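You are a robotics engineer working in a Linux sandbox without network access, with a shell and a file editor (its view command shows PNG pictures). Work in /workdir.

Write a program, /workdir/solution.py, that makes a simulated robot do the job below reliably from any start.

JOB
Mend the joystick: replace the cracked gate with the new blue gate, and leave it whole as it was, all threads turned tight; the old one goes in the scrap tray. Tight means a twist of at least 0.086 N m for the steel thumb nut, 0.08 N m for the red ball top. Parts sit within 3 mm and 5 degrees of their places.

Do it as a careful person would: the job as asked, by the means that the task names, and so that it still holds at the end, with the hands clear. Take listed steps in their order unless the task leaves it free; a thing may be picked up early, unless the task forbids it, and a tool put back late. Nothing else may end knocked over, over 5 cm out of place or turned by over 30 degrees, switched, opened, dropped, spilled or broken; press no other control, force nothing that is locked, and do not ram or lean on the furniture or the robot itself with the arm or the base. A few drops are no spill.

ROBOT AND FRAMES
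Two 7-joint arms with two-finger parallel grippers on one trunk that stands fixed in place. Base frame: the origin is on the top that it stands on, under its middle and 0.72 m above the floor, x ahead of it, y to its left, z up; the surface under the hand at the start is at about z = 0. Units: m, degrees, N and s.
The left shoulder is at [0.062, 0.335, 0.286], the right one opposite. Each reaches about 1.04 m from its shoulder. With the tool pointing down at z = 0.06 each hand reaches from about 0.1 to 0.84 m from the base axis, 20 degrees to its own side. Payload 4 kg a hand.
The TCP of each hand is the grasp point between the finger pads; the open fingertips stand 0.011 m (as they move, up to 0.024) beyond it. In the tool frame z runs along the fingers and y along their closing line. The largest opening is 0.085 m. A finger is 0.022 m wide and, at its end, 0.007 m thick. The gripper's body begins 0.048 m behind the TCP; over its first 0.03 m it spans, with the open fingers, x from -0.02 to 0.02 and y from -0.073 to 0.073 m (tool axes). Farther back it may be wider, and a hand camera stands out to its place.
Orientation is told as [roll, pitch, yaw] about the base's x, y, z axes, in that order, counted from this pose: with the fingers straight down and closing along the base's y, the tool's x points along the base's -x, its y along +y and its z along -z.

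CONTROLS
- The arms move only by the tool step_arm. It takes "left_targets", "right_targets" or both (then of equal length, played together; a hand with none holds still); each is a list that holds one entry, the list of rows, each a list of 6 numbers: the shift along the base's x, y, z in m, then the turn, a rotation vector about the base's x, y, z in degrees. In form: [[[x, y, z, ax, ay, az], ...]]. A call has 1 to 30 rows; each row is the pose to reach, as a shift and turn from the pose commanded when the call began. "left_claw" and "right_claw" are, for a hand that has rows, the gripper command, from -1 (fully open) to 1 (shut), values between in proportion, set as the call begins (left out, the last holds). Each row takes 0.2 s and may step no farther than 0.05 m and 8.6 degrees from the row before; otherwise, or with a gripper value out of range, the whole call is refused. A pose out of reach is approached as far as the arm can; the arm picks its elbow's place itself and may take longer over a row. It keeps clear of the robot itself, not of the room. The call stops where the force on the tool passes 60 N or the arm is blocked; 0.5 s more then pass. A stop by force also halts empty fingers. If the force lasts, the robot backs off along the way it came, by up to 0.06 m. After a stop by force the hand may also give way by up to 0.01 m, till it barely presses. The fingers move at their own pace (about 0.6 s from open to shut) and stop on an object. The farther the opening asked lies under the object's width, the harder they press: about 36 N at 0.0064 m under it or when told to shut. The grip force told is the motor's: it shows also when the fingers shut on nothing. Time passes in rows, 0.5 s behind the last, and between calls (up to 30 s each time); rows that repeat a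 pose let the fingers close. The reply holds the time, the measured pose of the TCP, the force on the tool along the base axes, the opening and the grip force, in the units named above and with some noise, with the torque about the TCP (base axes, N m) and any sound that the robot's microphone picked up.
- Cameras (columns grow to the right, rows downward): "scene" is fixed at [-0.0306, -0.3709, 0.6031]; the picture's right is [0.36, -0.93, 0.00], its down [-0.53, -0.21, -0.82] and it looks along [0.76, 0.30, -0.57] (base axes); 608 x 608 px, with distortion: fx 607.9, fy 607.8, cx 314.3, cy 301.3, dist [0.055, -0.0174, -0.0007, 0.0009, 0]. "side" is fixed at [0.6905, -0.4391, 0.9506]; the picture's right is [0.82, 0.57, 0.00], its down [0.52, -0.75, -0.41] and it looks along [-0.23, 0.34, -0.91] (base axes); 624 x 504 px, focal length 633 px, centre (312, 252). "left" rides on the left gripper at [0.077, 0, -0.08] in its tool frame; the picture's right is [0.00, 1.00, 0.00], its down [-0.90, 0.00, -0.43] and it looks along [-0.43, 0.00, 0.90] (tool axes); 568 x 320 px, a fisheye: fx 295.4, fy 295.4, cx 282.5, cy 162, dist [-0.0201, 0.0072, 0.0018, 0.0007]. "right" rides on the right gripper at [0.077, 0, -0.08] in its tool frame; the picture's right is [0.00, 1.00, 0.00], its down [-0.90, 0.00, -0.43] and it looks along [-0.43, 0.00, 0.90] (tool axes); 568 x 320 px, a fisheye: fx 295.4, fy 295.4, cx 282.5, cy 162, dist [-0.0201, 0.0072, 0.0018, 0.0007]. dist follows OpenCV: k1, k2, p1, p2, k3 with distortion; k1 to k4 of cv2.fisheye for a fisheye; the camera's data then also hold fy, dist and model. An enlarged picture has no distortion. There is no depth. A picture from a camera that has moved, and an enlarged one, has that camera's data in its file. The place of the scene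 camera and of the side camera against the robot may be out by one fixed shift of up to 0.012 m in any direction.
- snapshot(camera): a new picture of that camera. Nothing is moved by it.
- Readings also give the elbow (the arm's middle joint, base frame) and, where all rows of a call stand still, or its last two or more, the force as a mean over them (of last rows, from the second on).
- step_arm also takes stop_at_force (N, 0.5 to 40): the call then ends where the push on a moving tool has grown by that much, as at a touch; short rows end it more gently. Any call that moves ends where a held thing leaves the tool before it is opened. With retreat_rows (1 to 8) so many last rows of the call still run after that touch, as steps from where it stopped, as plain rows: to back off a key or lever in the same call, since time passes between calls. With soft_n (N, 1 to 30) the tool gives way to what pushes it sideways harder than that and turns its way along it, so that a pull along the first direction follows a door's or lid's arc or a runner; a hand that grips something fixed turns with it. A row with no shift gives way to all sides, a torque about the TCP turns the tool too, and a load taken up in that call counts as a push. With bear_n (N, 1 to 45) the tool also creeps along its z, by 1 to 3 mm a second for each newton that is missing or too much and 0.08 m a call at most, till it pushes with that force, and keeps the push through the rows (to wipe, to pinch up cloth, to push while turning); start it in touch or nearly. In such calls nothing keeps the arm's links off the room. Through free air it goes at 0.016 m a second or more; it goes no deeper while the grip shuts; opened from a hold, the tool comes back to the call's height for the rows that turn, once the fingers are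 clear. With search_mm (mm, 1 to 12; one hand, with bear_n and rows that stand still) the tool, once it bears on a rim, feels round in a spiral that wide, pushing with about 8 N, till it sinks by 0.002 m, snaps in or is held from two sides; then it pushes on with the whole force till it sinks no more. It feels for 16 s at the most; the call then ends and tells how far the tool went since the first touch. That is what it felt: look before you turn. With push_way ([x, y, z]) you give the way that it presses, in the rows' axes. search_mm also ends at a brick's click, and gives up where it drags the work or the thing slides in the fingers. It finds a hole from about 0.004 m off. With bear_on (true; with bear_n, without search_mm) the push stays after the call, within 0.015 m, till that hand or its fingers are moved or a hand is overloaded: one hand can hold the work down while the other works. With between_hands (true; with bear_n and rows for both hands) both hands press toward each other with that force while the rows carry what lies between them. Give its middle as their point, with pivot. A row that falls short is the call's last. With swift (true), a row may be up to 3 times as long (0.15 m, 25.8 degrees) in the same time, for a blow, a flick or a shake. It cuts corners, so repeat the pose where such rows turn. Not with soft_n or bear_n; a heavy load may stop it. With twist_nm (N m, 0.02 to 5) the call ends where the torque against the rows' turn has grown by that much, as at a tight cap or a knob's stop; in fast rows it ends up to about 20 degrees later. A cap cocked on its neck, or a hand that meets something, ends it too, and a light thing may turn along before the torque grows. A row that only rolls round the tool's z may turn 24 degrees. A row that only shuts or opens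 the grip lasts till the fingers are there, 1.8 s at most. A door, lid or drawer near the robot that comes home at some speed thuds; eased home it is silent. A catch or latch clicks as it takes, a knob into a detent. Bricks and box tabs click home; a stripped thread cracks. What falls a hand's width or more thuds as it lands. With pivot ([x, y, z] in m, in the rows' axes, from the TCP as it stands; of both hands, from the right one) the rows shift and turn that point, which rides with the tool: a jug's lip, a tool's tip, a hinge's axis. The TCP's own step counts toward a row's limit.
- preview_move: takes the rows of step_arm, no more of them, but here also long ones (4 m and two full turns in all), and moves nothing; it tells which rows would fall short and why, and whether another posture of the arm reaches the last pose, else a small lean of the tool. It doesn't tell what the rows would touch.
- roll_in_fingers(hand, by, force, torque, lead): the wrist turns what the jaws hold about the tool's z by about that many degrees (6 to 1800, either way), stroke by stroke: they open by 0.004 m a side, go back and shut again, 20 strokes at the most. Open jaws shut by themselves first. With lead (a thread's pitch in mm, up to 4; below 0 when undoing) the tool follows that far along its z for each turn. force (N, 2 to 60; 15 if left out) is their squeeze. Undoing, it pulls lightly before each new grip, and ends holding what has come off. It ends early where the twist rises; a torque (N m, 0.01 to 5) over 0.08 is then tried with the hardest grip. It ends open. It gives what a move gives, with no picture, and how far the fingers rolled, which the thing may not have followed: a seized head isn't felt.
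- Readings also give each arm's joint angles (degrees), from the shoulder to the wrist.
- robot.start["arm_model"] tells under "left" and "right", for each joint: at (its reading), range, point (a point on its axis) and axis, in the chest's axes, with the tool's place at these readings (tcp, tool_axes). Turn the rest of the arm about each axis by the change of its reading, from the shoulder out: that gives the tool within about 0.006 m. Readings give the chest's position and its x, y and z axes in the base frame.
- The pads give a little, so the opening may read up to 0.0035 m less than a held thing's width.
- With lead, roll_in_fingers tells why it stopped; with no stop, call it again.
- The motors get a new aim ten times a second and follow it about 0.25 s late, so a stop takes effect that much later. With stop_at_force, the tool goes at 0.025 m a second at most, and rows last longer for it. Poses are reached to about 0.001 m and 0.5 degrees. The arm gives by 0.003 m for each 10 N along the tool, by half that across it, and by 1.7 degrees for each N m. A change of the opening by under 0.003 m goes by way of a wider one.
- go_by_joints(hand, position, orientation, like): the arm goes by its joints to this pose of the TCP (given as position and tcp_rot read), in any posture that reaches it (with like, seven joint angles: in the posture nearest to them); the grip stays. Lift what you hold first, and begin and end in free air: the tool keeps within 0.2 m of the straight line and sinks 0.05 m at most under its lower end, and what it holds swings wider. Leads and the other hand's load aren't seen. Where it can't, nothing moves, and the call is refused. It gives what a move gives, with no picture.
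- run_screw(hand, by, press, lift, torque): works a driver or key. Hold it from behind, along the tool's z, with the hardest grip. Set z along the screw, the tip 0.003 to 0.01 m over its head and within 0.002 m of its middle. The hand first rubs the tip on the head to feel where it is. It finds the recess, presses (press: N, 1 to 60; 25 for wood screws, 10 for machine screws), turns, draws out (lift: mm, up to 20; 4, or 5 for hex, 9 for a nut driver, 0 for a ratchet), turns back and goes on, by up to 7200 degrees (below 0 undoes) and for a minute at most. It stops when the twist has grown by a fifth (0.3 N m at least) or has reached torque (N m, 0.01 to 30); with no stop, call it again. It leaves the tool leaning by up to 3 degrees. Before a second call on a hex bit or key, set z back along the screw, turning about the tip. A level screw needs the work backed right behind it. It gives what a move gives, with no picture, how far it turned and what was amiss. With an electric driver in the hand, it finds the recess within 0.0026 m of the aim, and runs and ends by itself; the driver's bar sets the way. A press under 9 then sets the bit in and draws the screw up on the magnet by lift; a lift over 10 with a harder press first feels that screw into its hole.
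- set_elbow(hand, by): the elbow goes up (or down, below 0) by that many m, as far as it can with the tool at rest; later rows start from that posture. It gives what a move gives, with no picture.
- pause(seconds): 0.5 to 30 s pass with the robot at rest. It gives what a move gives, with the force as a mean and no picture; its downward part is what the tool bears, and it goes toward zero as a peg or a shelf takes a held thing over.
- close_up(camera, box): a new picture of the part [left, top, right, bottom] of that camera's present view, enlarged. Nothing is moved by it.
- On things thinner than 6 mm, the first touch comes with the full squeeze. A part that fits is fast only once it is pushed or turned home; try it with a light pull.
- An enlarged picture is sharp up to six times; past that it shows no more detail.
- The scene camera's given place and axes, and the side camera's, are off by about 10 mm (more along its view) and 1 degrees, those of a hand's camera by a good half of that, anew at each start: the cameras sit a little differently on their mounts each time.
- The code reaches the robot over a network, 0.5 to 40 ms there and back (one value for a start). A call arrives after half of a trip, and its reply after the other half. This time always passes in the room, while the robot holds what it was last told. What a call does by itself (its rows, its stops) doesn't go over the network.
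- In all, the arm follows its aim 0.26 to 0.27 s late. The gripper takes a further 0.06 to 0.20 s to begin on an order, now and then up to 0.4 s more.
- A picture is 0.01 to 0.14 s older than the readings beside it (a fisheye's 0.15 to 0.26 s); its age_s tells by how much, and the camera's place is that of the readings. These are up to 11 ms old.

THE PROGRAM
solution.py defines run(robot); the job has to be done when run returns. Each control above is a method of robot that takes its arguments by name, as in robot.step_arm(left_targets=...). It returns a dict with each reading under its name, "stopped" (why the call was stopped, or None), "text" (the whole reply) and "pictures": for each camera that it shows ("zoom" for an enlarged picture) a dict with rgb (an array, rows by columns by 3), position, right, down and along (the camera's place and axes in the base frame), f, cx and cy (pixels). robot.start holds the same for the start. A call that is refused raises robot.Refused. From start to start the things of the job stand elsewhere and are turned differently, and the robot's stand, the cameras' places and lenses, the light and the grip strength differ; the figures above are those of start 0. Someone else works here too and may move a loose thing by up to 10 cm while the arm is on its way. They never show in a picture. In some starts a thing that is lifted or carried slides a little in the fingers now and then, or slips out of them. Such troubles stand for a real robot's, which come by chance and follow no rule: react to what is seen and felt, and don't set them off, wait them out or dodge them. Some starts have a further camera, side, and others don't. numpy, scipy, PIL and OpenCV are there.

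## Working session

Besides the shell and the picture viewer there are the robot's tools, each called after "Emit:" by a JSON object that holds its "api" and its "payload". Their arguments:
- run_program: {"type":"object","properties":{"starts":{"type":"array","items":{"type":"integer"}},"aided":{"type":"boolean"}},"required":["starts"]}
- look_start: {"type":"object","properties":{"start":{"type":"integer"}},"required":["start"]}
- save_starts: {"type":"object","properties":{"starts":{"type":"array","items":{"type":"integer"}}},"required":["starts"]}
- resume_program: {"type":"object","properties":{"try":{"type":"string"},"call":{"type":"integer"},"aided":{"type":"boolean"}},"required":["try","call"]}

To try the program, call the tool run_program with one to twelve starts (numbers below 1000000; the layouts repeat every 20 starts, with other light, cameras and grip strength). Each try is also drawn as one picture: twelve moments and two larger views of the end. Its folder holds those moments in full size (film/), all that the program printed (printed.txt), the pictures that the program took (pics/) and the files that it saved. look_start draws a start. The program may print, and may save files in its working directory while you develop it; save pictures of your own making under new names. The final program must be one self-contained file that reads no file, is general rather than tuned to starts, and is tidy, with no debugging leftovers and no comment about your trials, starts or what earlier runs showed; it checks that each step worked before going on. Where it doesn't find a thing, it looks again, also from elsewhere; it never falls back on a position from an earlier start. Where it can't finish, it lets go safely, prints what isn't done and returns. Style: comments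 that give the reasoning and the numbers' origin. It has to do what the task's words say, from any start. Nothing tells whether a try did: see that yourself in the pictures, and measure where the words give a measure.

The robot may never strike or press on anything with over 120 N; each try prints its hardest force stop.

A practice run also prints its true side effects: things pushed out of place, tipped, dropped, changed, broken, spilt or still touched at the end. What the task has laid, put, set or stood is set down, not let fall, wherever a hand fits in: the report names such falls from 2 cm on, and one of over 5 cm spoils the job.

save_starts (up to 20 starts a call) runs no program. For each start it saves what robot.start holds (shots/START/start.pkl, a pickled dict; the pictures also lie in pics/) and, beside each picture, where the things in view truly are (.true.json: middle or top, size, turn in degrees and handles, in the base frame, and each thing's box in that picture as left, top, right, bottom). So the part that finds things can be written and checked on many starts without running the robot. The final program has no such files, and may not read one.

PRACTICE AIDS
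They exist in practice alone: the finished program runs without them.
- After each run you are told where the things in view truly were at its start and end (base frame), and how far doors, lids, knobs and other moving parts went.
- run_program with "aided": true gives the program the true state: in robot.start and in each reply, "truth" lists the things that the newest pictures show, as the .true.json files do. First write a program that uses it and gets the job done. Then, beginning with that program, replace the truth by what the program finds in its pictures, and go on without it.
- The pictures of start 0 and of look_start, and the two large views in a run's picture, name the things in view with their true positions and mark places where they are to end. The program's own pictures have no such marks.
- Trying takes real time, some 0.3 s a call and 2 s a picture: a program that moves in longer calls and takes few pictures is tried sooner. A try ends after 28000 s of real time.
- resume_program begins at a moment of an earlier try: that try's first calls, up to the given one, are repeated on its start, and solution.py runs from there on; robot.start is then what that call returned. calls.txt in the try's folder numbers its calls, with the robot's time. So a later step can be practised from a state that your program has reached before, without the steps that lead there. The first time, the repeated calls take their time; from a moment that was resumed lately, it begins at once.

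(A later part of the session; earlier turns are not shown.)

```bash
cd /workdir && wc -l dev/*.py | tail -60 && cat dev/mk.sh && ls runs | tail -15
```

```text
   228 dev/arm.py
   253 dev/bench.py
    22 dev/dbg.py
    13 dev/e1.py
   190 dev/e2.py
   240 dev/e3.py
    42 dev/e4.py
    30 dev/e5.py
    36 dev/e6.py
    10 dev/e7.py
    52 dev/e8.py
     4 dev/ed.py
   176 dev/fallen.py
    79 dev/head.py
   727 dev/job.py
   653 dev/job_v1.py
    18 dev/l1.py
     8 dev/off.py
   221 dev/see.py
    18 dev/slides.py
    66 dev/t1.py
    12 dev/t10.py
     9 dev/t11.py
    14 dev/t12.py
    22 dev/t13.py
    19 dev/t14.py
    29 dev/t15.py
    13 dev/t16.py
    24 dev/t17.py
    13 dev/t18.py
    10 dev/t19.py
    16 dev/t2.py
    13 dev/t20.py
     9 dev/t21.py
    10 dev/t22.py
    11 dev/t23.py
    17 dev/t24.py
    18 dev/t25.py
    14 dev/t26.py
    27 dev/t27.py
    39 dev/t28.py
    34 dev/t3.py
    12 dev/t4.py
    23 dev/t5.py
     9 dev/t6.py
    18 dev/t7.py
    12 dev/t8.py
    20 dev/t9.py
   337 dev/things.py
    23 dev/unused.py
    26 dev/v0.py
    65 dev/x0.py
  4004 total
# mk.sh [clean | extra.py]
cd /workdir
if [ "$1" = clean ]; then cat dev/head.py dev/arm.py dev/see.py dev/things.py dev/fallen.py dev/bench.py dev/job.py | grep -v '#DEV$' > solution.py
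else cat dev/head.py dev/dbg.py dev/arm.py dev/see.py dev/things.py dev/fallen.py dev/bench.py dev/job.py $1 > solution.py; fi
python3 -c "import ast;ast.parse(open('solution.py').read())"
024_start322
025_start315
025_start318
025_start322
026_start318
027_start260
027_start262
027_start263
027_start265
027_start267
027_start270
027_start272
027_start274
027_start315
027_start318
```

```bash
cd /workdir && cat dev/head.py dev/arm.py
```

```text
"""Mend the joystick: take the stack apart, scrap the cracked gate, and rebuild it on the blue one.

The right arm does all of it, since the left one doesn't reach the shaft. Everything is found
with that hand's camera, whose mounting error is first measured on the joystick's own buttons.
Lengths are in metres and angles in degrees.
"""

import itertools
from contextlib import suppress
from functools import lru_cache

import cv2
import numpy as np
from scipy.fft import fft2, ifft2
from scipy.ndimage import gaussian_filter, gaussian_filter1d, maximum_filter
from scipy.optimize import least_squares
from scipy.spatial.transform import Rotation as Rot

# The robot, from its data sheet and its arm model.
FULL_OPENING = 0.0853
SHOULDER = np.array([0.06, -0.33, 0.286])
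WRIST_BEHIND_TCP = 0.3095
WRIST_REACH = 0.3, 0.726  # from the shoulder, with the elbow well short of either end
CAMERA_AT, CAMERA_ALONG = np.array([0.077, 0, -0.08]), np.array([-0.43, 0, 0.903])

# The kit's dimensions. Heights count from the table top. The case's frame has its origin on the
# shaft, x towards the buttons and y along the studs; the board's has x along its length.
BOARD_Z, RAIL_Z, TRAY_WALL, WELL_Z, CASE_Z = 0.007, 0.015, 0.004, 0.037, 0.05
STUD_TOP_Z, SHAFT_TOP_Z = 0.064, 0.092
BUTTON_Z, BUTTON_RADIUS = 0.056, 0.013
BUTTONS = np.array([[x / 1000, y / 1000, BUTTON_Z] for x, y in
                    [(88, 26), (127, 35), (166, 35), (88, -14), (127, -5), (166, -5)]])
BUTTON_COLOURS = [(0.9, 0.1, 0.1), (0.9, 0.7, 0.1), (0.1, 0.6, 0.2)] + [(1, 1, 1)] * 3
STUDS = np.array([[0, -0.04], [0, 0.04]])
BALL_CENTRE_Z, BALL_RADIUS = 0.0975, 0.0175
NUT_TOP_Z, BORE_RADIUS = 0.065, 0.00285
THREAD_TURNS = 6  # from first bite to seat, for the nuts and the ball alike

# The middle and the half sizes of the part of the table that the right hand can work on.
WORK_AREA = np.array([0.62, -0.17]), (0.4, 0.28)
# At this height of the TCP, fingertips and load pass 15 mm or more over the stack.
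TRAVEL_Z = 0.155
# High over the middle of the work, with the camera looking nearly straight down.
HOME, HOME_ANGLES = np.array([0.6, -0.17, 0.38]), (-90, 20)
# Parts are carried this low over what is in their way: a part that slips out then has no far
# fall, and one that has only slid down the pads (8 mm at the most) still passes.
CARRY_GAP = 0.012
# How far the hand can lean near the table before its camera, or its body, comes down on that.
LEANS = (-25, -15, 0, 15, 30, 45, 60)
LEAN_RANGE = LEANS[0], LEANS[-1]

# Parts of the hand camera's picture that are enlarged: its middle, and between the fingers.
MIDDLE, FINGERS = [164, 40, 404, 280], [164, 80, 404, 320]


class Unfinished(Exception):
    """A step did not work."""


class OutOfReach(Unfinished):
    """A move fell short, with nothing in its way."""


def wrap(angle, period=360.0):
    return (angle + period / 2) % period - period / 2


def level_distance(a, b):
    return np.linalg.norm(a[..., :2] - b[..., :2], axis=-1)


def unit(vector):
    return vector / max(np.linalg.norm(vector), 1e-12)


def up(height):
    return np.array([0.0, 0.0, height])


# --------------------------------------------------------------------------- the arm

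def attitude(yaw, lean=0.0, bank=0.0):
    """Turn from the fingers-down pose. A lean turns about the fingers' closing line and, if
    positive, raises the camera's side of the hand; a bank tips that line itself."""
    return Rot.from_euler("yxz", [lean, bank, yaw], degrees=True)


def angles_of(rot):
    return rot.as_euler("yxz", degrees=True)[[2, 0, 1]]


def turn_in_hand(tilt, skew):
    """A held part's attitude against the hand's. Its width lies along the closing line."""
    return attitude(0, -tilt) * attitude(90 + skew)


def tool_axes(rot):
    return rot.as_matrix() @ np.diag([-1.0, 1.0, -1.0])


def tip_length(width):
    """How far the fingertips stand beyond the TCP: 11 mm when open, 24 mm when shut.

    In between they swing on links of 57.5 mm that start 37 mm out of line."""
    return 0.011 + np.sqrt(0.0575 ** 2 - (0.037 - (FULL_OPENING - width) / 2) ** 2) - 0.044


@lru_cache
def hand_shape(width):
    """Points all over the hand, counted from the TCP in the fingers-down pose."""
    tips, pads = -tip_length(width), width / 2
    boxes = [((-0.011, pads, tips), (0.011, pads + 0.008, tips + 0.022), 0.008),  # pads
             ((-0.011, pads, tips + 0.022), (0.011, pads + 0.015, tips + 0.03), 0.008),  # their backs
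             ((-0.014, pads, tips + 0.03), (0.014, pads + 0.022, tips + 0.04), 0.008),  # knuckles
             ((-0.02, pads, tips + 0.04), (0.02, pads + 0.036, 0.048), 0.008),  # links
             ((-0.02, 0, 0.048), (0.02, 0.073, 0.078), 0.008),  # body
             ((-0.1, 0, 0.055), (-0.02, 0.025, 0.11), 0.01),  # camera
             ((-0.06, 0, 0.078), (0.06, 0.06, WRIST_BEHIND_TCP), 0.02)]  # wrist
    half = np.array([point for low, high, spacing in boxes for point in itertools.product(
        *(np.linspace(a, b, int(np.ceil((b - a) / spacing)) + 1) for a, b in zip(low, high)))])
    return np.concatenate([half, half * [1, -1, 1]])


def tcp_for_tips(point, angles, width):
    """The TCP's place that puts the fingertips at a point; of leaning ones, their low corner."""
    return point - tool_axes(attitude(*angles)) @ [-0.011 * np.sign(angles[1]), 0, tip_length(width)]


def tcp_for_view(point, angles, height):
    """The TCP's place at a height from which a point is in the middle of the picture."""
    axes = tool_axes(attitude(*angles))
    eye, along = axes @ CAMERA_AT, axes @ CAMERA_ALONG
    return point - eye - along * (point[2] - height - eye[2]) / along[2]


def within_reach(tcp, angles):
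    """Fingers that point more than 30 degrees back at the robot would put joint 6 at its end."""
    back = attitude(*angles).apply(up(1))
    to_wrist = tcp + WRIST_BEHIND_TCP * back - SHOULDER
    span = np.linalg.norm(to_wrist, axis=-1)
    return (WRIST_REACH[0] < span) & (span < WRIST_REACH[1]) & (to_wrist[..., :2] @ back[:2] < span / 2)


def can_come_down_on(tcp, angles):
    return within_reach(tcp, angles) and within_reach(np.array([*tcp[:2], TRAVEL_Z]), angles)


def outward_yaw(point):
    """The yaw that turns the camera away from the shoulder. Joint 7 is then in mid range."""
    return np.degrees(np.arctan2(point[1] - SHOULDER[1], point[0] - SHOULDER[0])) - 180


def wrist_yaw(yaw, point):
    """The same direction, told within the one turn that joint 7 has at that point."""
    return outward_yaw(point) + wrap(yaw - outward_yaw(point))


class Arm:
    """Absolute moves for one arm. Rows count from the commanded pose, so that is tracked here.

    The yaw is kept unwrapped, because joint 7 has ends and the short way round may be barred."""

    def __init__(self, robot, side):
        self.robot, self.side = robot, side
        self.reply = robot.start
        self.yaw, self.tilts = self.read("tcp_rot")[2], np.zeros(2)  # the tilts are lean and bank
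        self.load = None  # the width of what the fingers hold
        self.adopt_measured()

    def read(self, name):
        return np.array(self.reply[f"{self.side}_{name}"], float)

    @property
    def position(self):
        return self.read("position")

    @property
    def rot(self):
        return Rot.from_euler("xyz", self.read("tcp_rot"), degrees=True)

    @property
    def opening(self):
        return float(self.read("opening"))

    def adopt_measured(self):
        self.aim, self.aim_rot, self.landings = self.position, self.rot, 1
        self.yaw += wrap(angles_of(self.rot)[0] - self.yaw)

    def note_landing(self):
        """In free air a move ends about 0.6 mm from its aim, anew each time. So the mean of the
        landings since the last contact tells where the commanded pose really is."""
        self.landings = min(self.landings + 1, 12)
        self.aim = self.aim + (self.position - self.aim) / self.landings

    def check_load(self):
        # The pads give by up to 3.5 mm; fingers that are further shut have lost their load.
        if self.load and self.opening < self.load - 0.004:
            self.load = None
            raise Unfinished("it slipped out of the fingers")

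    def play(self, rows, width=None, **options):
        """One step_arm call; True if it ran to its last row."""
        rows = np.array(rows, float)
        if width is not None:
            options[f"{self.side}_claw"] = float(np.clip(1 - 2 * width / FULL_OPENING, -1, 1))
            self.load = None
        self.reply = self.robot.step_arm(**{f"{self.side}_targets": [rows.tolist()]}, **options)
        trace(self, rows, width, options)  #DEV
        whole = not self.reply["stopped"] and "out of reach" not in self.reply["text"]
        shift, turn = rows[-1, :3], rows[-1, 3:]
        if whole:
            self.aim = self.aim + shift
            self.aim_rot = Rot.from_rotvec(turn, degrees=True) * self.aim_rot
        elif "on the row's line" in self.reply["text"] and not turn.any():
            self.aim = self.aim + unit(shift) * (unit(shift) @ (self.position - self.aim))
            self.landings = 0
        else:
            self.adopt_measured()
        if "bear_n" in options:
            self.aim[2], self.landings = self.position[2], 0
        self.check_load()
        return whole

    def move(self, to, angles=None, width=None, via=(), step=0.04, rest=0, **options):
        """Straight to a place, by way of any poses (place and three angles) given as via. Without
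        angles the hand keeps its attitude. With stop_at_force it returns False at a touch; any
        other move that ends early is a failure."""
        poses, turning = [np.array([*self.aim, self.yaw, *self.tilts])], angles is not None
        offset = attitude(*poses[0][3:]).inv() * self.aim_rot
        for stop in [*via, np.array([*to, *([*angles, 0][:3] if turning else poses[0][3:])])]:
            # 7.5 degrees a row leave room under the limit of 8.6 for righting a small offset.
            change = stop - poses[-1]
            count = max(1, np.linalg.norm(change[:3]) / step, np.abs(change[3:]).sum() / 7.5,
                        np.degrees(offset.magnitude()) * turning / (len(via) + 1))
            poses += list(np.linspace(poses[-1], stop, int(np.ceil(count)) + 1)[1:])
        last = len(poses) - 1
        for indices in np.array_split(np.arange(1, last + 1), np.ceil(last / 26)):
            rows = []
            for i in indices:
                turn = attitude(*poses[i][3:]) * offset ** (1 - i / last) * self.aim_rot.inv()
                rows.append([*(poses[i][:3] - self.aim), *turn.as_rotvec(degrees=True) * turning])
            # Wherever the call may be cut short, the yaw is within half a turn of its middle row's.
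            self.yaw, whole = poses[indices[len(indices) // 2]][3], False
            try:
                whole = self.play(rows + rows[-1:] * rest, width, **options)
            finally:
                if whole:
                    self.yaw, self.tilts = poses[indices[-1]][3], poses[indices[-1]][4:]
                elif turning:
                    self.adopt_measured()
                    self.tilts = angles_of(self.rot)[1:]
            if not whole:
                if "stop_at_force" in options:
                    return False
                if self.reply["stopped"]:
                    raise Unfinished(f"the arm stopped short ({self.reply['stopped']})")
                raise OutOfReach("the arm does not reach there")
        return True

    def feel_to(self, to, force=4, step=0.005):
        """Slowly to a place; False where something is touched on the way. The forces stay under
        the 5 N or so at which the case begins to slide."""
        return self.move(to, step=step, stop_at_force=force)

    def roll(self, degrees, pace=23.0, **options):
        """Turn about the fingers' axis, clockwise from above if positive; returns the angle made."""
        begin, count = self.yaw, max(1, int(np.ceil(abs(degrees) / pace)))
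        for steps in np.array_split(np.full(count, degrees / count), np.ceil(count / 30)):
            axis, yaw, wrist = tool_axes(self.aim_rot)[:, 2], self.yaw, self.read("joint angles")[6]
            self.yaw -= steps.sum()
            whole = False
            try:
                whole = self.play([[0, 0, 0, *(axis * angle)] for angle in steps.cumsum()], **options)
            finally:
                if not whole:
                    # Joint 7 tells roughly how far the hand got, the tool's yaw then exactly.
                    rough = yaw + self.read("joint angles")[6] - wrist
                    self.yaw = rough + wrap(self.read("tcp_rot")[2] - rough)
            if not whole:
                break
        return begin - self.yaw

    def fingers(self, width):
        self.play([np.zeros(6)], width)

    def wait(self):
        self.reply = self.robot.pause(seconds=0.5)
        self.check_load()

    def is_twisted(self):
        """Leaning far can flip the wrist over, or swing the elbow aside. Joint 7 of an upright
        hand is then not where its yaw would put it, and comes to its end too early."""
        expected = self.yaw - outward_yaw(self.position)
        return np.abs(self.tilts).max() < 25 and abs(self.read("joint angles")[6] - expected) > 45

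    def go_home(self):
        """Go by the joints into the elbow-up posture."""
        outward = outward_yaw(HOME)
        self.reply = self.robot.go_by_joints(
            hand=self.side, position=HOME.tolist(),
            orientation=attitude(*HOME_ANGLES).as_euler("xyz", degrees=True).tolist(),
            like=[outward + 180, 35.0, 0.0, 65.0, 0.0, 80.0, HOME_ANGLES[0] - outward])
        trace(self, None, None, "joints")  #DEV
        self.yaw, self.tilts = HOME_ANGLES[0], np.array([HOME_ANGLES[1], 0])
        self.adopt_measured()
```

```bash
cd /workdir && cat dev/bench.py
```

```text
# --------------------------------------------------------------------------- what stands where

# In the board's frame: two pairs of rails lie across its far end, and the leaflet leans back
# from a line beyond its left edge.
RAILS, RAIL_SIZE = [(0.215, y) for y in (0.09, 0.03, -0.04, -0.1)], (0.07, 0.008)
LEAFLET_Y, LEAFLET_SLOPE, LEAFLET_Z = 0.18, 2.74, 0.265
# The opening at which fingers that straddle a gate 38 degrees askew just touch its sides.
SPANNER_WIDTH = 0.077


class Bench:
    """What is known of the things on the table, and where there is room between them."""

    def __init__(self):
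        self.case = None  # its pose
        self.board, self.tray = repair_board(), scrap_tray()
        self.ball, self.sleeve, self.cover = Ball(), dust_sleeve(), gate_cover()
        self.nuts = [thumb_nut("first thumb nut", STUDS[0]), thumb_nut("second thumb nut", STUDS[1])]
        self.old_gate, self.new_gate = gate("cracked gate", yellowness), gate("blue gate", blueness)
        self.new_gate.on_stack = False
        self.parts = [self.ball, self.sleeve, *self.nuts, self.cover, self.old_gate, self.new_gate]
        self.taken_spots = []  # places where something unknown was felt

    def set_case(self, pose):
        self.case = pose
        for part in self.parts:
            if part.on_stack:
                part.lay(place(pose, part.seat), pose[2])

    def housing(self):
        """The case's outline: 270 by 160 mm, with the shaft 68 mm behind its middle."""
        return Thing("case", (0.27, 0.16, CASE_Z)).lay(place(self.case, [0.068, 0, 0]), self.case[2])

    def relief(self, points, margin, without):
        """The height of what stands at these points, but for one part; all is wider by a margin."""
        on_board, on_case = local(self.board.pose, points), local(self.case, points)
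        case, well = self.housing().distance(points), apart(on_case, (0, 0), (0.11, 0.124))
        prisms = [(self.board.distance(points), BOARD_Z),
                  (case, WELL_Z), (np.maximum(case, -well), CASE_Z),
                  (apart(on_case, (0, 0), (0.01, 0.01)), SHAFT_TOP_Z),
                  *((apart(on_board, rail, RAIL_SIZE), RAIL_Z) for rail in RAILS),
                  *((apart(on_case, button, (0.032, 0.032)), BUTTON_Z + 0.001) for button in BUTTONS),
                  *((apart(on_case, stud, (0.008, 0.008)), STUD_TOP_Z) for stud in STUDS)]
        if self.tray.at is not None:
            tray, z = self.tray.distance(points), self.tray.at[2]
            prisms += [(tray, z + TRAY_WALL), (np.maximum(tray, -TRAY_WALL - tray), z + self.tray.size[2])]
        for part in self.parts:
            if part is not without and part.at is not None:
                on_part = local(part.pose, points)
                prisms += [(apart(on_part, (0, 0), piece), part.at[2] + piece[3]) for piece in part.solid]
        return np.max([top * (distance < margin) for distance, top in prisms], axis=0)

    def before_leaflet(self, points):
        """How far points are short of the leaflet's foot. That lies further back than it would at
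        the nearest if a part has been seen to roll there."""
        rolled = max(local(self.board.pose, part.at)[1] for part in self.parts if part.at is not None)
        return max(LEAFLET_Y, rolled + 0.02) - local(self.board.pose, points)[1]

    def clearance(self, points, margin, without):
        """How high points stay over all that stands there, the leaflet included."""
        leaflet = np.clip((margin - self.before_leaflet(points)) * LEAFLET_SLOPE, 0, LEAFLET_Z)
        return np.min(points[..., 2] - np.maximum(leaflet, self.relief(points, margin, without)))

    def floor(self, thing, point):
        """How high a thing rests if its middle is at this point."""
        if not isinstance(thing, Part):
            return BOARD_Z * (thing is self.tray and self.board.distance(point) < 0)
        if level_distance(point, place(self.case, thing.seat)) < 0.006:
            return thing.drop_height
        x, y = local(self.board.pose, point)
        spans_rails = not thing.round and abs(x - RAILS[0][0]) < 0.04 and abs(y) < 0.1
        return max(float(self.relief(point, 0, thing)), RAIL_Z * spans_rails)

    def could_be(self, thing, at):
        """Not so for a nut where its twin is known to be."""
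        return not any(level_distance(at, nut.at) < 0.012
                       for nut in self.nuts if thing in self.nuts and nut is not thing)

    def could_hold(self, part, levels):
        """Which points, on planes one over the other, could be the middle of a part at rest."""
        radius = np.linalg.norm(part.shape - part.middle, axis=1).max()
        low, high = (self.relief(levels[0], margin, part) for margin in (-0.003, radius))
        return (low < levels[..., 2]) & (levels[..., 2] < high + min(radius, 0.03) + 0.003)

    def could_rest(self, part, at, rot, slack):
        """A part lies neither within other things nor in the air, and is held up on all sides."""
        points = at + rot.apply(part.shape)
        props = points[points[:, 2] - self.relief(points, 0.008, part) < slack + 0.002]
        reaches = (props - at - rot.apply(part.middle)) @ RING[::6].T
        return (len(props) > 0 and reaches.max(axis=0).min() > -0.005
                and np.min(points[:, 2] - self.relief(points, -0.005, part)) > -slack)

    def could_lie(self, part, at, rot):
        """Nor does it lie where three grips have missed it."""
        misses = sum(level_distance(tcp, at) < 0.02 for tcp, _ in part.failed_grips)
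        return self.could_be(part, at) and misses < 3 and self.could_rest(part, at, rot, 0.003)

    def is_seated(self, part):
        x, y = local(self.case, part.at) - part.seat[:2]
        return (part.upright and np.hypot(x, y) < 0.004 and part.at[2] < part.drop_height + 0.004
                and (part.round or abs(wrap(part.yaw - self.case[2], 180)) < 5))

    def is_scrapped(self, part):
        """The gate is 54 mm wide, so with its middle 25 mm within the tray it is within the walls.
        A tray that stands half on the board slants by 4 degrees, and its floor with it."""
        return (part is self.old_gate and self.tray.distance(part.at) < -0.025
                and part.slant < 9 and part.at[2] < BOARD_Z + TRAY_WALL + 0.005)

    # ----------------------------------------------------------------------- room for the hand

    def hand_clearance(self, part, tcp, angles, width, margin):
        return self.clearance(tcp + attitude(*angles).apply(hand_shape(width)), margin, part)

    def hand_fits(self, part, tcp, angles, width, margin=0.001):
        """Whether the hand can come down to this pose, with nothing but the part in its way."""
        return (can_come_down_on(tcp, angles)
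                and self.hand_clearance(part, tcp, angles, width, margin) > -0.001)

    def grip_fits(self, part, tcp, angles, width, margin=0.001):
        """The same with the fingers on the part and 4 mm off it, and the wrist short of its ends."""
        return abs(wrap(angles[0] - outward_yaw(tcp))) < 160 and all(
            self.hand_fits(part, tcp, angles, opening, margin) for opening in (width + 0.008, width))

    def is_open(self, part, tcp, angles, _tilt, width):
        """Whether there is room for a grip, and it hasn't failed before."""
        return self.grip_fits(part, tcp, angles, width) and not any(
            np.linalg.norm(tcp - at) < 0.005 and (rot.inv() * attitude(*angles)).magnitude() < 0.35
            for at, rot in part.failed_grips)

    def usual_grips(self, part):
        """The open grips on an upright part, the best first. Beyond its upright reach the hand
        leans outwards, and then by enough to keep its body off the case."""
        ways = []
        for turn in range(0, 360 * bool(part.upright), 30 if part.round else 180):
            grips = (part.grip_from_above(part.yaw + turn - 90, lean) for lean in (0, *range(25, 51)))
            grip = next((grip for grip in grips if can_come_down_on(*grip[:2])), None)
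            if grip and self.is_open(part, *grip):
                room = min(self.room(part, part.at[None], part.yaw + turn)[0], 0.01)
                ways.append((room - 0.001 * grip[2] - 1e-5 * abs(wrap(turn)), grip))
        return [grip for _, grip in sorted(ways, key=lambda way: -way[0])]

    def open_pinch(self, part):
        """The best pinch that there is room for, or None."""
        return next((grip for grip in pinches(part, self.case[2]) if self.is_open(part, *grip)), None)

    def swivel_poses(self, part):
        """The hand's poses for turning a plate that is beyond its upright reach; none without room.

        Squeezing it askew would wedge it. So the fingers stay open and straddle it like a
        spanner, 38 degrees askew: the most at which they still pass its 54 mm with 3 mm to spare."""
        def pose(lean, share=0.0, width=FULL_OPENING):
            # The fingers' corners dip 5 mm down its sides. It is also drawn 8 mm off the case.
            angles = yaw + share * turn, lean
            behind = attitude(angles[0]).apply([0.003, 0, 0])
            return tcp_for_tips(part.at + behind + share * away + up(0.005), angles, width), angles

        if part.round or not part.upright or can_come_down_on(part.at, [0]):
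            return []
        away = attitude(self.case[2]).apply([0.008, 0, 0])
        # Where it lies about square to the hand, the clockwise way has more room beside the case.
        first = wrap(part.yaw - 90 - outward_yaw(part.at) - 20, 180) + 20
        for askew in (first, first - np.sign(first) * 180):
            yaw = outward_yaw(part.at) + askew - np.sign(askew) * 38
            # Turned further than this it would drop between its rails.
            turn = -np.sign(askew) * np.clip(abs(askew) - 25, 10, 45)
            lean = next((lean for lean in range(30, 56) if within_reach(*pose(lean))), None)
            turned = part.at + away + attitude(part.yaw + turn).apply(part.shape)
            # The boxes of the hand's shape are some 6 mm too big, and the plate gives way as much.
            if lean and min(self.hand_clearance(part, *pose(lean), FULL_OPENING, -0.006),
                            self.clearance(turned, -0.006, part)) > -0.003:
                return [pose(lean), *(pose(lean, step / 3, SPANNER_WIDTH) for step in range(4))]
        return []

    def viewpoints(self, point, higher=0.0, swing=0.0):
        """The hand's poses for a close look at a point, from different sides where it reaches.
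        Where the leaflet is in the way at travel height, it looks from over that."""
        stances = [(outward_yaw(point) + swing + turn, lean, 0) for turn, lean in
                   ((90, 0), (-90, 0), (0, 20), (0, 0), (40, 40), (-40, 40), (0, 40), (0, 60))]
        poses = [(tcp_for_view(point, angles, height), angles)
                 for height in (TRAVEL_Z + higher, LEAFLET_Z + 0.035) for angles in stances]
        return [pose for pose in poses if self.hand_fits(None, *pose, FULL_OPENING, 0.005)]

    def room(self, part, spots, yaw, more=()):
        """For each spot, the gap that the hand keeps from all else when it holds the part there."""
        others = [self.housing(), self.tray, *self.taken_spots, *more]
        others += [other for other in self.parts
                   if other is not part and not other.on_stack and not other.astray]
        across, along = part.finger_room / 2
        outline = np.mgrid[-across:across:11j, -along:along:11j, 0:1].reshape(3, -1).T
        points = spots[:, None] + attitude(yaw).apply(outline)
        gaps = [other.distance(points).min(axis=1) for other in others
                if other.at[2] + other.size[2] > spots[0, 2] + 0.002]
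        # The camera hangs as low as the shaft's top, and must keep off that and off the leaflet.
        camera = spots + attitude(yaw).apply([0, CAMERA_AT[0], 0])
        gaps += [np.linalg.norm(camera[:, :2] - self.case[:2], axis=1) - 0.03, self.before_leaflet(camera)]
        return np.min(gaps, axis=0)

    def free_spots(self, part, more=()):
        """Level, free places (spot, yaw) for a part, the best first. The board's far end is left
        alone, since the hand swings there to fetch the blue gate."""
        plan = grid((-0.1, 0), (0.2, 0.15), BOARD_Z, 0.005).reshape(-1, 3)
        spots, options = place(self.board.pose, plan), []
        ways = np.linspace(place(self.case, part.seat), spots, 20)
        # What slips over the tray is hard to get out again.
        cost = (0.01 * np.linalg.norm(ways[-1] - ways[0], axis=1)
                + 0.008 * (self.tray.distance(ways).min(axis=0) < part.size[0] / 2 + 0.01))
        for turn in (0, 180, 90, 270):
            yaw, size = self.board.yaw + turn, part.size[1::-1] if turn % 180 else part.size[:2]
            # A plate is best off in line with the studs, even if a quarter of it juts over the edge.
            in_line = (abs(local(self.case, spots)[0]) < 0.015) * (not part.round and turn % 180 == 0)
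            extent = abs(plan[:, :2]) + np.outer(0.5 - in_line / 4, size)
            margin = (self.board.size[:2] / 2 - extent).min(axis=1)
            gap = np.minimum(self.room(part, spots, yaw, more), margin + (0 if part.round else 0.01))
            # Gaps over 12 mm are all as good; then short ways and little turning decide.
            score = np.minimum(gap, 0.012) - cost + 0.008 * in_line - 0.001 * (turn > 0)
            usable = (gap > 0.002) & (margin > 0) & within_reach(spots + up(TRAVEL_Z), [0])
            options += [(score[i], spots[i], yaw) for i in np.flatnonzero(usable)]
        if part in (self.old_gate, self.new_gate) and not self.cover.on_stack:
            # On a full board a gate can wait on the cover, which is not needed before it.
            options += [(-1 - abs(wrap(turn, 180)), self.cover.at + up(self.cover.size[2]),
                         self.cover.yaw + turn) for turn in range(0, 360, 30)]
        lift = up(part.hold + tip_length(part.width))
        return ((spot, yaw) for _, spot, yaw in sorted(options, key=lambda option: -option[0])
                if self.grip_fits(part, spot + lift, [yaw - 90], part.width, 0.003))

    def has_room_at(self, part, at):
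        """Whether the fingers could get at a part if it were here. A plate is to lie flat; a round
        part may stay as it is, as in a gap of the well."""
        before = part.at, part.yaw, part.rot
        margin = -0.002 if part.upright else 0.003  # a ramp has to come well off what it leans on
        try:
            if part.round:
                return bool(self.open_pinch(part.lay(at, *before[1:])))
            part.lay([*at[:2], self.floor(part, at)], part.yaw)
            return (self.clearance(part.at + part.rot.apply(part.shape), margin, part) > -0.001
                    and bool(self.usual_grips(part) or self.swivel_poses(part)))
        finally:
            part.lay(*before)

    def ways_out(self, part):
        """The straight slides on the board after which the fingers have room for a part, the
        shortest first. They run along the case's walls, or in steps of 30 degrees from these."""
        points = part.at + part.rot.apply(part.shape)
        limit = max(self.board.distance(part.at), -0.005)
        for length, turn in itertools.product(np.arange(0.02, 0.165, 0.02), range(0, 360, 30)):
            shift = attitude(self.case[2] + turn).apply([length, 0, 0])
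            swept = points + np.linspace(0.15, 1, 8)[:, None, None] * shift
            if (self.board.distance(part.at + shift) < limit
                    and self.clearance(swept, -0.002, part) > -0.003
                    and self.has_room_at(part, part.at + shift)):
                yield shift
```

```bash
cd /workdir && sed -n 1,400p dev/job.py
```

```text
# --------------------------------------------------------------------------- the job

# The camera's place in the case's frame, its yaw against the case and its lean. Opposite yaws
# part the mount's shift from the case's place, and different leans and heights part its turn.
CALIBRATION_VIEWS = [((0.06, 0.06, 0.35), -90, 0), ((0.05, 0, 0.26), -250, 20),
                     ((0.07, -0.04, 0.235), -270, 0), ((0.17, 0, 0.27), -180, 0),
                     ((0.04, 0.11, 0.22), -90, -15), ((0, 0.077, 0.24), -90, 0)]

# One reading of the twist has 0.025 N m of noise, so the mean of the three highest is used. From
# 0.15 on, that is beyond what noise adds to the 0.086 asked for; the goal leaves more to spare.
TWIST_PROOF, TWIST_GOAL = 0.15, 0.22


class Job(Bench):
    def __init__(self, robot):
        super().__init__()
        self.robot, self.arm = robot, Arm(robot, "right")
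        self.mount, self.carry_gap = np.zeros(6), CARRY_GAP
        # What is held, and how: its origin in the hand's frame, its tilt and its skew.
        self.held, self.grasp = None, None
        self.first_views, self.doubts = [], []

    # ----------------------------------------------------------------------- getting about

    def rise(self):
        """Straight up to travel height; False if the hand or its load is held back."""
        arm = self.arm
        if arm.aim[2] > TRAVEL_Z - 0.01:
            return True
        # A part may be guided until it has left the shaft; the bare fingers are free after 2 cm.
        free = max(arm.aim[2] + 0.02, SHAFT_TOP_Z + 0.03 if self.held else 0)
        return arm.feel_to([*arm.aim[:2], min(free, TRAVEL_Z)], 6) and arm.move([*arm.aim[:2], TRAVEL_Z])

    def travel(self, to, angles, width=None):
        """At travel height or above, to the place over this one."""
        if not self.rise():
            raise Unfinished("the hand is held back")
        pose = [*to[:2], max(to[2], TRAVEL_Z)], (wrist_yaw(angles[0], to), *angles[1:])
        with suppress(OutOfReach):
            self.arm.move(*pose, width)
            if not self.arm.is_twisted():
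                return
        # A move by the joints may dip and swing wide, so it begins high up.
        with suppress(OutOfReach):
            self.arm.move(HOME)
        self.arm.go_home()
        self.arm.move(*pose, width)

    def place_camera(self, eye, *angles):
        self.travel(eye - tool_axes(attitude(*angles)) @ CAMERA_AT, angles,
                    None if self.held else FULL_OPENING)

    # ----------------------------------------------------------------------- looking

    def look(self, box=None):
        """A picture is up to 0.26 s older than the pose that goes with it, so the hand rests first."""
        self.arm.wait()
        if self.arm.aim[2] > TRAVEL_Z - 0.01:
            self.arm.note_landing()
        if box is None:
            reply = self.robot.snapshot(camera="right")
        else:
            reply = self.robot.close_up(camera="right", box=box)
        keep(self, reply, box)  #DEV
        return View(reply["pictures"]["right" if box is None else "zoom"], self.mount)

    def close_views(self, point, count, *stance):
        for pose in self.viewpoints(point, *stance)[:count]:
            with suppress(OutOfReach):  # a picture from nearby does as well
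                self.travel(*pose)
            yield self.look(MIDDLE)

    def surveys(self):
        """Pictures of the whole work area from several places, the first from high over its middle."""
        for eye in [(0.6, -0.12, 0.48), (0.5, -0.22, 0.34), (0.7, -0.22, 0.34), (0.58, -0.05, 0.34)]:
            self.place_camera(np.array(eye), *HOME_ANGLES)
            yield self.look()

    def calibrate(self):
        """Find the case and the camera's true mount together, from views round the buttons. The
        mount is given to 6 mm or so, and the studs need less than one."""
        self.arm.go_home()
        for overview in self.surveys():
            pose = spot_case(overview, *WORK_AREA)
            if pose is None:
                continue
            views = [overview]
            for eye, yaw, lean in CALIBRATION_VIEWS:
                self.place_camera(place(pose, eye), pose[2] + yaw, lean)
                views.append(self.look())
            middle = place(pose, BUTTONS.mean(axis=0))[:2]
            rough = [(view, spot_case(view, middle, (0.09, 0.09))) for view in views]
            sightings = [(view, see_buttons(view, guess, 0.005)) for view, guess in rough
                         if guess is not None]
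            sightings = [(view, pairs) for view, pairs in sightings if len(pairs) >= 3]
            if len(sightings) < 5:
                continue
            pose, mount, _ = adjust(sightings, pose, self.mount, True)
            sightings = [(view, see_buttons(view, pose, 0.001) + see_stack(view, pose))
                         for view, _ in sightings]
            if min(len(pairs) for _, pairs in sightings) < 3:
                continue
            pose, mount, miss = adjust(sightings, pose, mount, True)
            log("CAL", pose, mount, miss, [len(p) for _, p in sightings])  #DEV
            # Marks are found to 0.2 pixels; views that disagree by more saw the case move.
            if miss < 0.4:
                self.mount = mount
                return self.set_case(pose)
        raise Unfinished("the joystick was not found")

    def check_case(self, part):
        """Go over a part's seat and measure the case anew: it stands loose, and may have moved."""
        pose, search = self.case, self.surveys()
        for _ in range(6):
            if self.held:
                self.travel(*self.hand_pose(place(pose, part.seat), pose[2]))
            else:
                self.travel(place(pose, part.seat), (pose[2] - 90, 0), part.width + 0.01)
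            view = self.look()
            pairs = see_buttons(view, pose, 0.004)
            if len(pairs) >= 5:
                exact, _, miss = adjust([(view, pairs)], pose, self.mount, False)
                log("CASE", np.round(exact * [1000, 1000, 1], 2), len(pairs), round(miss, 2))  #DEV
                if miss < 0.5:
                    return self.set_case(exact)
            rough = spot_case(view, pose[:2], (0.28, 0.2))
            if rough is None or level_distance(rough, pose) < 0.002:
                rough = spot_case(next(search, view), *WORK_AREA)
            pose = pose if rough is None else rough
        raise Unfinished("the case was not found again")

    def case_has_stayed(self):
        """From low down, too few buttons show to measure the case, but enough to tell a shift."""
        view = self.look()
        misses = []
        for button, pixel in see_buttons(view, self.case, 0.003):
            at = place(self.case, button)
            misses.append(np.linalg.norm(view.project(at) - pixel) / view.pixels_per_metre(at))
        log("STAYED", np.round(np.array(misses) * 1000, 2))  #DEV
        return len(misses) >= 3 and np.median(misses) < 0.0007

    def sightings(self, thing, view, around, half, levels):
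        found = thing.search(view, around[:2], half, levels, lambda point: self.floor(thing, point))
        log("SEARCH", thing.name, [(round(s, 2), np.round(a * 1000, 1).tolist(), round(float(y), 1)) for s, a, y in found[:3]])  #DEV
        # In a single view, the leaflet's pictures of a thing look like the thing.
        return [(share, at, yaw) for share, at, yaw in found
                if thing is self.board or self.could_be(thing, at) and self.before_leaflet(at) > -0.02]

    def inspect(self, thing, point):
        """Look closely round a point; True if the thing stands there, and its place is then noted."""
        for _ in range(2):
            levels = [self.floor(thing, point)]
            found = [sighting for view in self.close_views(point, 1)
                     for sighting in self.sightings(thing, view, point, (0.1, 0.1), levels)]
            if not found or found[0][0] < 0.7 * thing.needs:
                return False
            share, at, yaw = found[0]
            if share >= thing.needs and level_distance(at, point) < 0.03:
                thing.lay(at, thing.nearest_yaw(yaw))
                return True
            point = at
        return False

    def locate(self, thing):
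        """Find it upright: where it was last, else closely at each likely place on the table."""
        likely = (at for view in self.surveys()
                  for share, at, _ in self.sightings(thing, view, *WORK_AREA, (0.01, CASE_Z))[:3]
                  if share > 0.6 * thing.needs)
        return any(self.inspect(thing, at) for at in itertools.chain([thing.at], likely) if at is not None)

    def inspect_fallen(self, part, suspect):
        """Look round a point from three sides; True if the part lies there, in whatever way."""
        point = suspect
        for _ in range(2):
            views = list(self.close_views(np.array([*point[:2], 0.04]), 3))
            poses = fallen_poses(part, views, point, self) if len(views) > 1 else []
            log("FALLEN", part.name, np.round(point * 1000), *(f"| {a:.2f} {np.round((p + r.apply(part.middle)) * 1000, 1)} t{np.degrees(np.arccos(r.apply(up(1))[2].clip(-1, 1))):.0f} {self.could_lie(part, p, r):d}" for a, p, r in poses[:5]))  #DEV
            agreement, at, rot = next((pose for pose in poses if self.could_lie(part, *pose[1:])),
                                      (0, point, None))
            # In the middle of the pictures, a nut on its side agrees by 0.5 and all else by more.
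            # Chance gives up to 0.55, so the less is believed the further from where it was sought.
            needs = 0.43 + min(level_distance(at, suspect), 0.13)
            if agreement > needs and level_distance(at, point) < 0.035:
                part.lay_as_seen(views, at, rot, self.floor(part, at))
                return True
            if agreement < needs - 0.1 or level_distance(at, point) < 0.02:
                return False
            point = at
        return False

    def locate_fallen(self, part):
        """Find it however it lies: where it was last, else wherever the table has changed since
        the beginning and no other part accounts for that."""
        if self.inspect_fallen(part, part.at):
            return
        tried, others = [], [other for other in self.parts if other is not part]
        for then, now in zip(self.first_views, self.surveys()):
            for point in sorted(changes(then, now, others), key=lambda at: level_distance(at, part.at))[:4]:
                if all(level_distance(point, at) > 0.03 for at in tried):
                    tried.append(point)
                    if self.inspect_fallen(part, point):
                        return
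        part.failed_grips.clear()
        raise Unfinished(f"the {part.name} was not found")

    def take_stock(self):
        """Find everything before anything is taken apart."""
        self.first_views = list(self.surveys())
        for view in self.first_views:
            found = self.sightings(self.board, view, self.case, (0.45, 0.32), [0.0])
            if found and found[0][0] >= self.board.needs:
                self.board.lay(*found[0][1:])
                break
        else:
            raise Unfinished("the board was not found")
        for thing in (self.tray, self.new_gate):
            found = self.sightings(thing, view, *WORK_AREA, [0.01])
            if found and found[0][0] >= thing.needs:
                thing.lay(*found[0][1:])
            elif not self.locate(thing):
                raise Unfinished(f"the {thing.name} was not found")

    # ----------------------------------------------------------------------- what is held

    def held_pose(self, grasp):
        return self.arm.position + self.arm.rot.apply(grasp[:3]), self.arm.rot * turn_in_hand(*grasp[3:])

    @property
    def held_at(self):
        return self.held_pose(self.grasp)[0]

    def measure_grasp(self, resting=False):
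        """See how the part sits in the fingers; False if it isn't seen as it should be.

        One picture can't tell a shift along the fingers from one across them. While the part
        still rests, its height is known and the picture gives the other; later, gravity can only
        have drawn it down, or a push up."""
        view = self.look(FINGERS)
        if resting:
            way, shifts = attitude(self.arm.yaw).apply([1, 0, 0]), np.arange(-4, 4.1, 0.5)
            spread = [0.001, 0.0005, 2e-5, 0.1, 0.2]
        else:
            way, shifts = up(1), np.arange(-9, 7.1, 0.5)
            spread = [0.0001, 0.0002, 0.001, 0.3, 0.1]
        nudge = np.array([*self.arm.rot.inv().apply(way), 0, 0]) / 1000
        grasp, share = self.held.fit(view, self.held_pose, [self.grasp + s * nudge for s in shifts],
                                     spread, 0.001)
        log("GRASP", self.held.name, resting, np.round(self.grasp * [1e3, 1e3, 1e3, 1, 1], 2), np.round((grasp - self.grasp) * [1e3, 1e3, 1e3, 1, 1], 2), round(share, 2))  #DEV
        # The fingers hide up to a third of the outline.
        if share >= 0.8 * self.held.needs:
            self.grasp = grasp
            return True
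        return False

    def level_attitude(self, yaw):
        """The hand's angles that hold the part as level as it can, and turned like this."""
        tilt, skew = np.clip(self.grasp[3], *LEAN_RANGE), self.grasp[4]
        if self.held.round:
            return yaw - 90, tilt if abs(tilt) > 4 else 0.0, 0.0
        return yaw - 90 - skew, tilt, 0.0

    def burden(self, angles):
        """Points all over the hand and its load, counted from the TCP."""
        load = self.grasp[:3] + turn_in_hand(*self.grasp[3:]).apply(self.held.shape)
        return attitude(*angles).apply(np.vstack([hand_shape(self.arm.load), load]))

    def hand_pose(self, spot, yaw):
        """The hand's pose at which its load, or else its own lowest point, stands on a spot."""
        angles = self.level_attitude(yaw)
        middle = self.grasp[:3] + turn_in_hand(*self.grasp[3:]).apply(self.held.middle)
        tcp = spot - attitude(*angles).apply(middle)
        return np.array([*tcp[:2], spot[2] - self.burden(angles)[:, 2].min()]), angles

    def low_path(self, stops):
        """Poses (place and three angles) from stop to stop, each low over what is in the way there."""
        path = [stops[0]]
        for stop in stops[1:]:
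            # From pose to pose, 12 mm or 7 degrees, no point near the table skips the 8 mm margins.
            change = stop - path[-1]
            steps = max(np.linalg.norm(change[:2]) / 0.012, np.abs(change[3:]).sum() / 7)
            path += list(np.linspace(path[-1], stop, int(steps) + 2)[1:])
        path = np.array(path)
        heights = [-self.clearance(self.burden(pose[3:]) + [*pose[:2], 0], 0.008, self.held)
                   for pose in path]
        path[:, 2] = np.minimum(maximum_filter(heights, 3) + self.carry_gap, TRAVEL_Z)
        return path

    def route(self, begin, end):
        """A plate goes end first if it can, and turns only at the ends of its way. Should it slip, it
        then comes to lie as a ramp with both long sides free, and not on edge against a wall."""
        way = (end - begin)[:2] @ [1, 1j]
        if not self.held.round and abs(way) > 0.03:
            yaws = [wrist_yaw(np.angle(way, deg=True) + turn, end) for turn in (0, 180)]
            for yaw in sorted(yaws, key=lambda yaw: abs(yaw - (begin[3] + end[3] + outward_yaw(end)) / 3)):
                turned = [np.array([*stop[:3], yaw, *end[4:]]) for stop in (begin, end)]
                path = self.low_path([begin, *turned, end])
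                if (path[:, 2].max() < TRAVEL_Z and abs(yaw - outward_yaw(end)) < 150
                        and all(within_reach(pose[:3], pose[3:]) for pose in path[1:-1])):
                    return path
        return self.low_path([begin, end])

    def ease_off_case(self):
        """A load that lies against the case would rub on its way up, and turn in the fingers."""
        at, rot = self.held_pose(self.grasp)
        load, case = at + rot.apply(self.held.shape), self.housing()
        if at[2] < WELL_Z - 0.01 and abs(case.distance(load).min()) < 0.003:
            away = max(case.rot.apply(0.003 * RING[::12]), key=lambda way: case.distance(load + way).min())
            self.arm.feel_to(self.arm.aim + away + up(0.001), 6)

    def carry(self, tcp, angles):
        """Lift the load and take it over a place: slowly, and low over whatever is on the way."""
        arm = self.arm
        self.ease_off_case()
        path = self.route(np.array([*arm.aim, arm.yaw, *arm.tilts]),
                          np.array([*tcp, wrist_yaw(angles[0], tcp), *angles[1:]]))
        if not arm.feel_to([*arm.aim[:2], max(path[0, 2], arm.aim[2] + 0.001)], 6):
            raise Unfinished(f"the {self.held.name} does not come free")
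        if not arm.move(path[-1, :3], path[-1, 3:], via=path[1:-1], stop_at_force=8):
            self.carry_gap += 0.008
            raise Unfinished(f"the {self.held.name} met something on its way")
        arm.note_landing()

    def clasp(self, part, width):
        """Shut the fingers, and check by their opening that the part is between them. A round one
        that lies aslant may turn as they close, onto its narrowest width."""
        arm = self.arm
        arm.fingers(0)
        least = min(width, part.width, part.size[2]) if part.round and not part.upright else width
        if not least - 0.003 < arm.opening < width + 0.0015:
            raise Unfinished(f"the fingers did not close on the {part.name}")
        self.held, arm.load = part, width if arm.opening > width - 0.003 else arm.opening
        part.astray, part.failed_grips = True, []

    def grip(self, part, tcp, angles, tilt, width):
        """Come down with 5 mm of room at each finger, at last along the fingers, and hold the part."""
        arm, before = self.arm, tcp + attitude(*angles).apply(up(0.015))
        part.failed_grips.append((tcp, attitude(*angles)))
        self.travel(before, angles, width + 0.01)
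        if arm.feel_to(before) and arm.feel_to(tcp):
            arm.note_landing()
            if arm.position[2] - tcp[2] > 0.0008:
                arm.feel_to(arm.aim + up(0.002))
                arm.feel_to(tcp)
        elif arm.position[2] - tcp[2] > 0.002:
            raise Unfinished(f"the fingers met something over the {part.name}")
        else:
            arm.move(arm.aim + up(0.0015))  # the tips swing down as they shut
        self.clasp(part, width)
        middle = arm.rot.inv().apply(part.at + part.rot.apply(part.middle) - arm.position) * [1, 0, 1]
        self.grasp = np.array([*(middle - turn_in_hand(tilt, 0).apply(part.middle)), tilt, 0])

    def release(self):
        """Open by 4 mm a side, which still leaves the fingers room in the tray."""
        part, self.held = self.held, None
        if part:
            at, rot = self.held_pose(self.grasp)
            part.lay(at, self.arm.yaw + 90, rot)
        self.arm.fingers(min(self.arm.opening + 0.009, FULL_OPENING))

    # ----------------------------------------------------------------------- laying things down

    def set_down(self, spot, yaw):
        """Lower the part until it touches, and let go. It may hang some millimetres low in the
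        fingers; a touch that comes earlier than that is on something else."""
        part, (tcp, angles) = self.held, self.hand_pose(spot, yaw)
        self.carry(tcp, angles)
        if not self.arm.feel_to(tcp + up(0.009)) or self.arm.feel_to(tcp - up(0.009), force=3, step=0.002):
            if self.tray.distance(spot) > 0:
                self.taken_spots.append(Thing("unknown", (*part.finger_room, 0.05)).lay(spot, yaw))
            raise Unfinished(f"the {part.name} did not touch down where it should")
        log("PUT", part.name, np.round(self.held_at * 1000, 1))  #DEV
        self.release()
        # A round part that was turned over on the way may not have come to stand upright.
        part.at[2], part.astray = spot[2], part.round and angles[1] != 0

    def put_aside(self, part):
        kept = []
        if self.cover.on_stack:
            # The cover comes last and needs the most room, so its place is kept free.
            kept = [Thing("kept", (*self.cover.finger_room, 0.01)).lay(*spot)
                    for spot in itertools.islice(self.free_spots(self.cover), 1)]
        for spot, yaw in self.free_spots(part, kept):
            if self.grip_fits(part, *self.hand_pose(spot, yaw), self.arm.load, 0.002):
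                log("SPOT", part.name, np.round(local(self.board.pose, spot), 3), yaw - self.board.yaw)  #DEV
                return self.set_down(spot, yaw)
        raise Unfinished(f"there is no free place for the {part.name}")

    # ----------------------------------------------------------------------- picking things up

    def swivel(self, part):
        """Turn a far plate towards the shoulder, since a leaning hand only grips it lengthwise.
        False if there is no room for that."""
        arm, poses = self.arm, self.swivel_poses(part)
        log("SWIVEL", poses and np.round(poses[0][1]), poses and np.round(poses[-1][1]))  #DEV
        if not poses:
            return False
        self.travel(*poses[0], FULL_OPENING)
        if not arm.feel_to(poses[0][0]):
            raise Unfinished(f"the fingers met something over the {part.name}")
        arm.move(poses[1][0], width=SPANNER_WIDTH, rest=1, stop_at_force=10)
```

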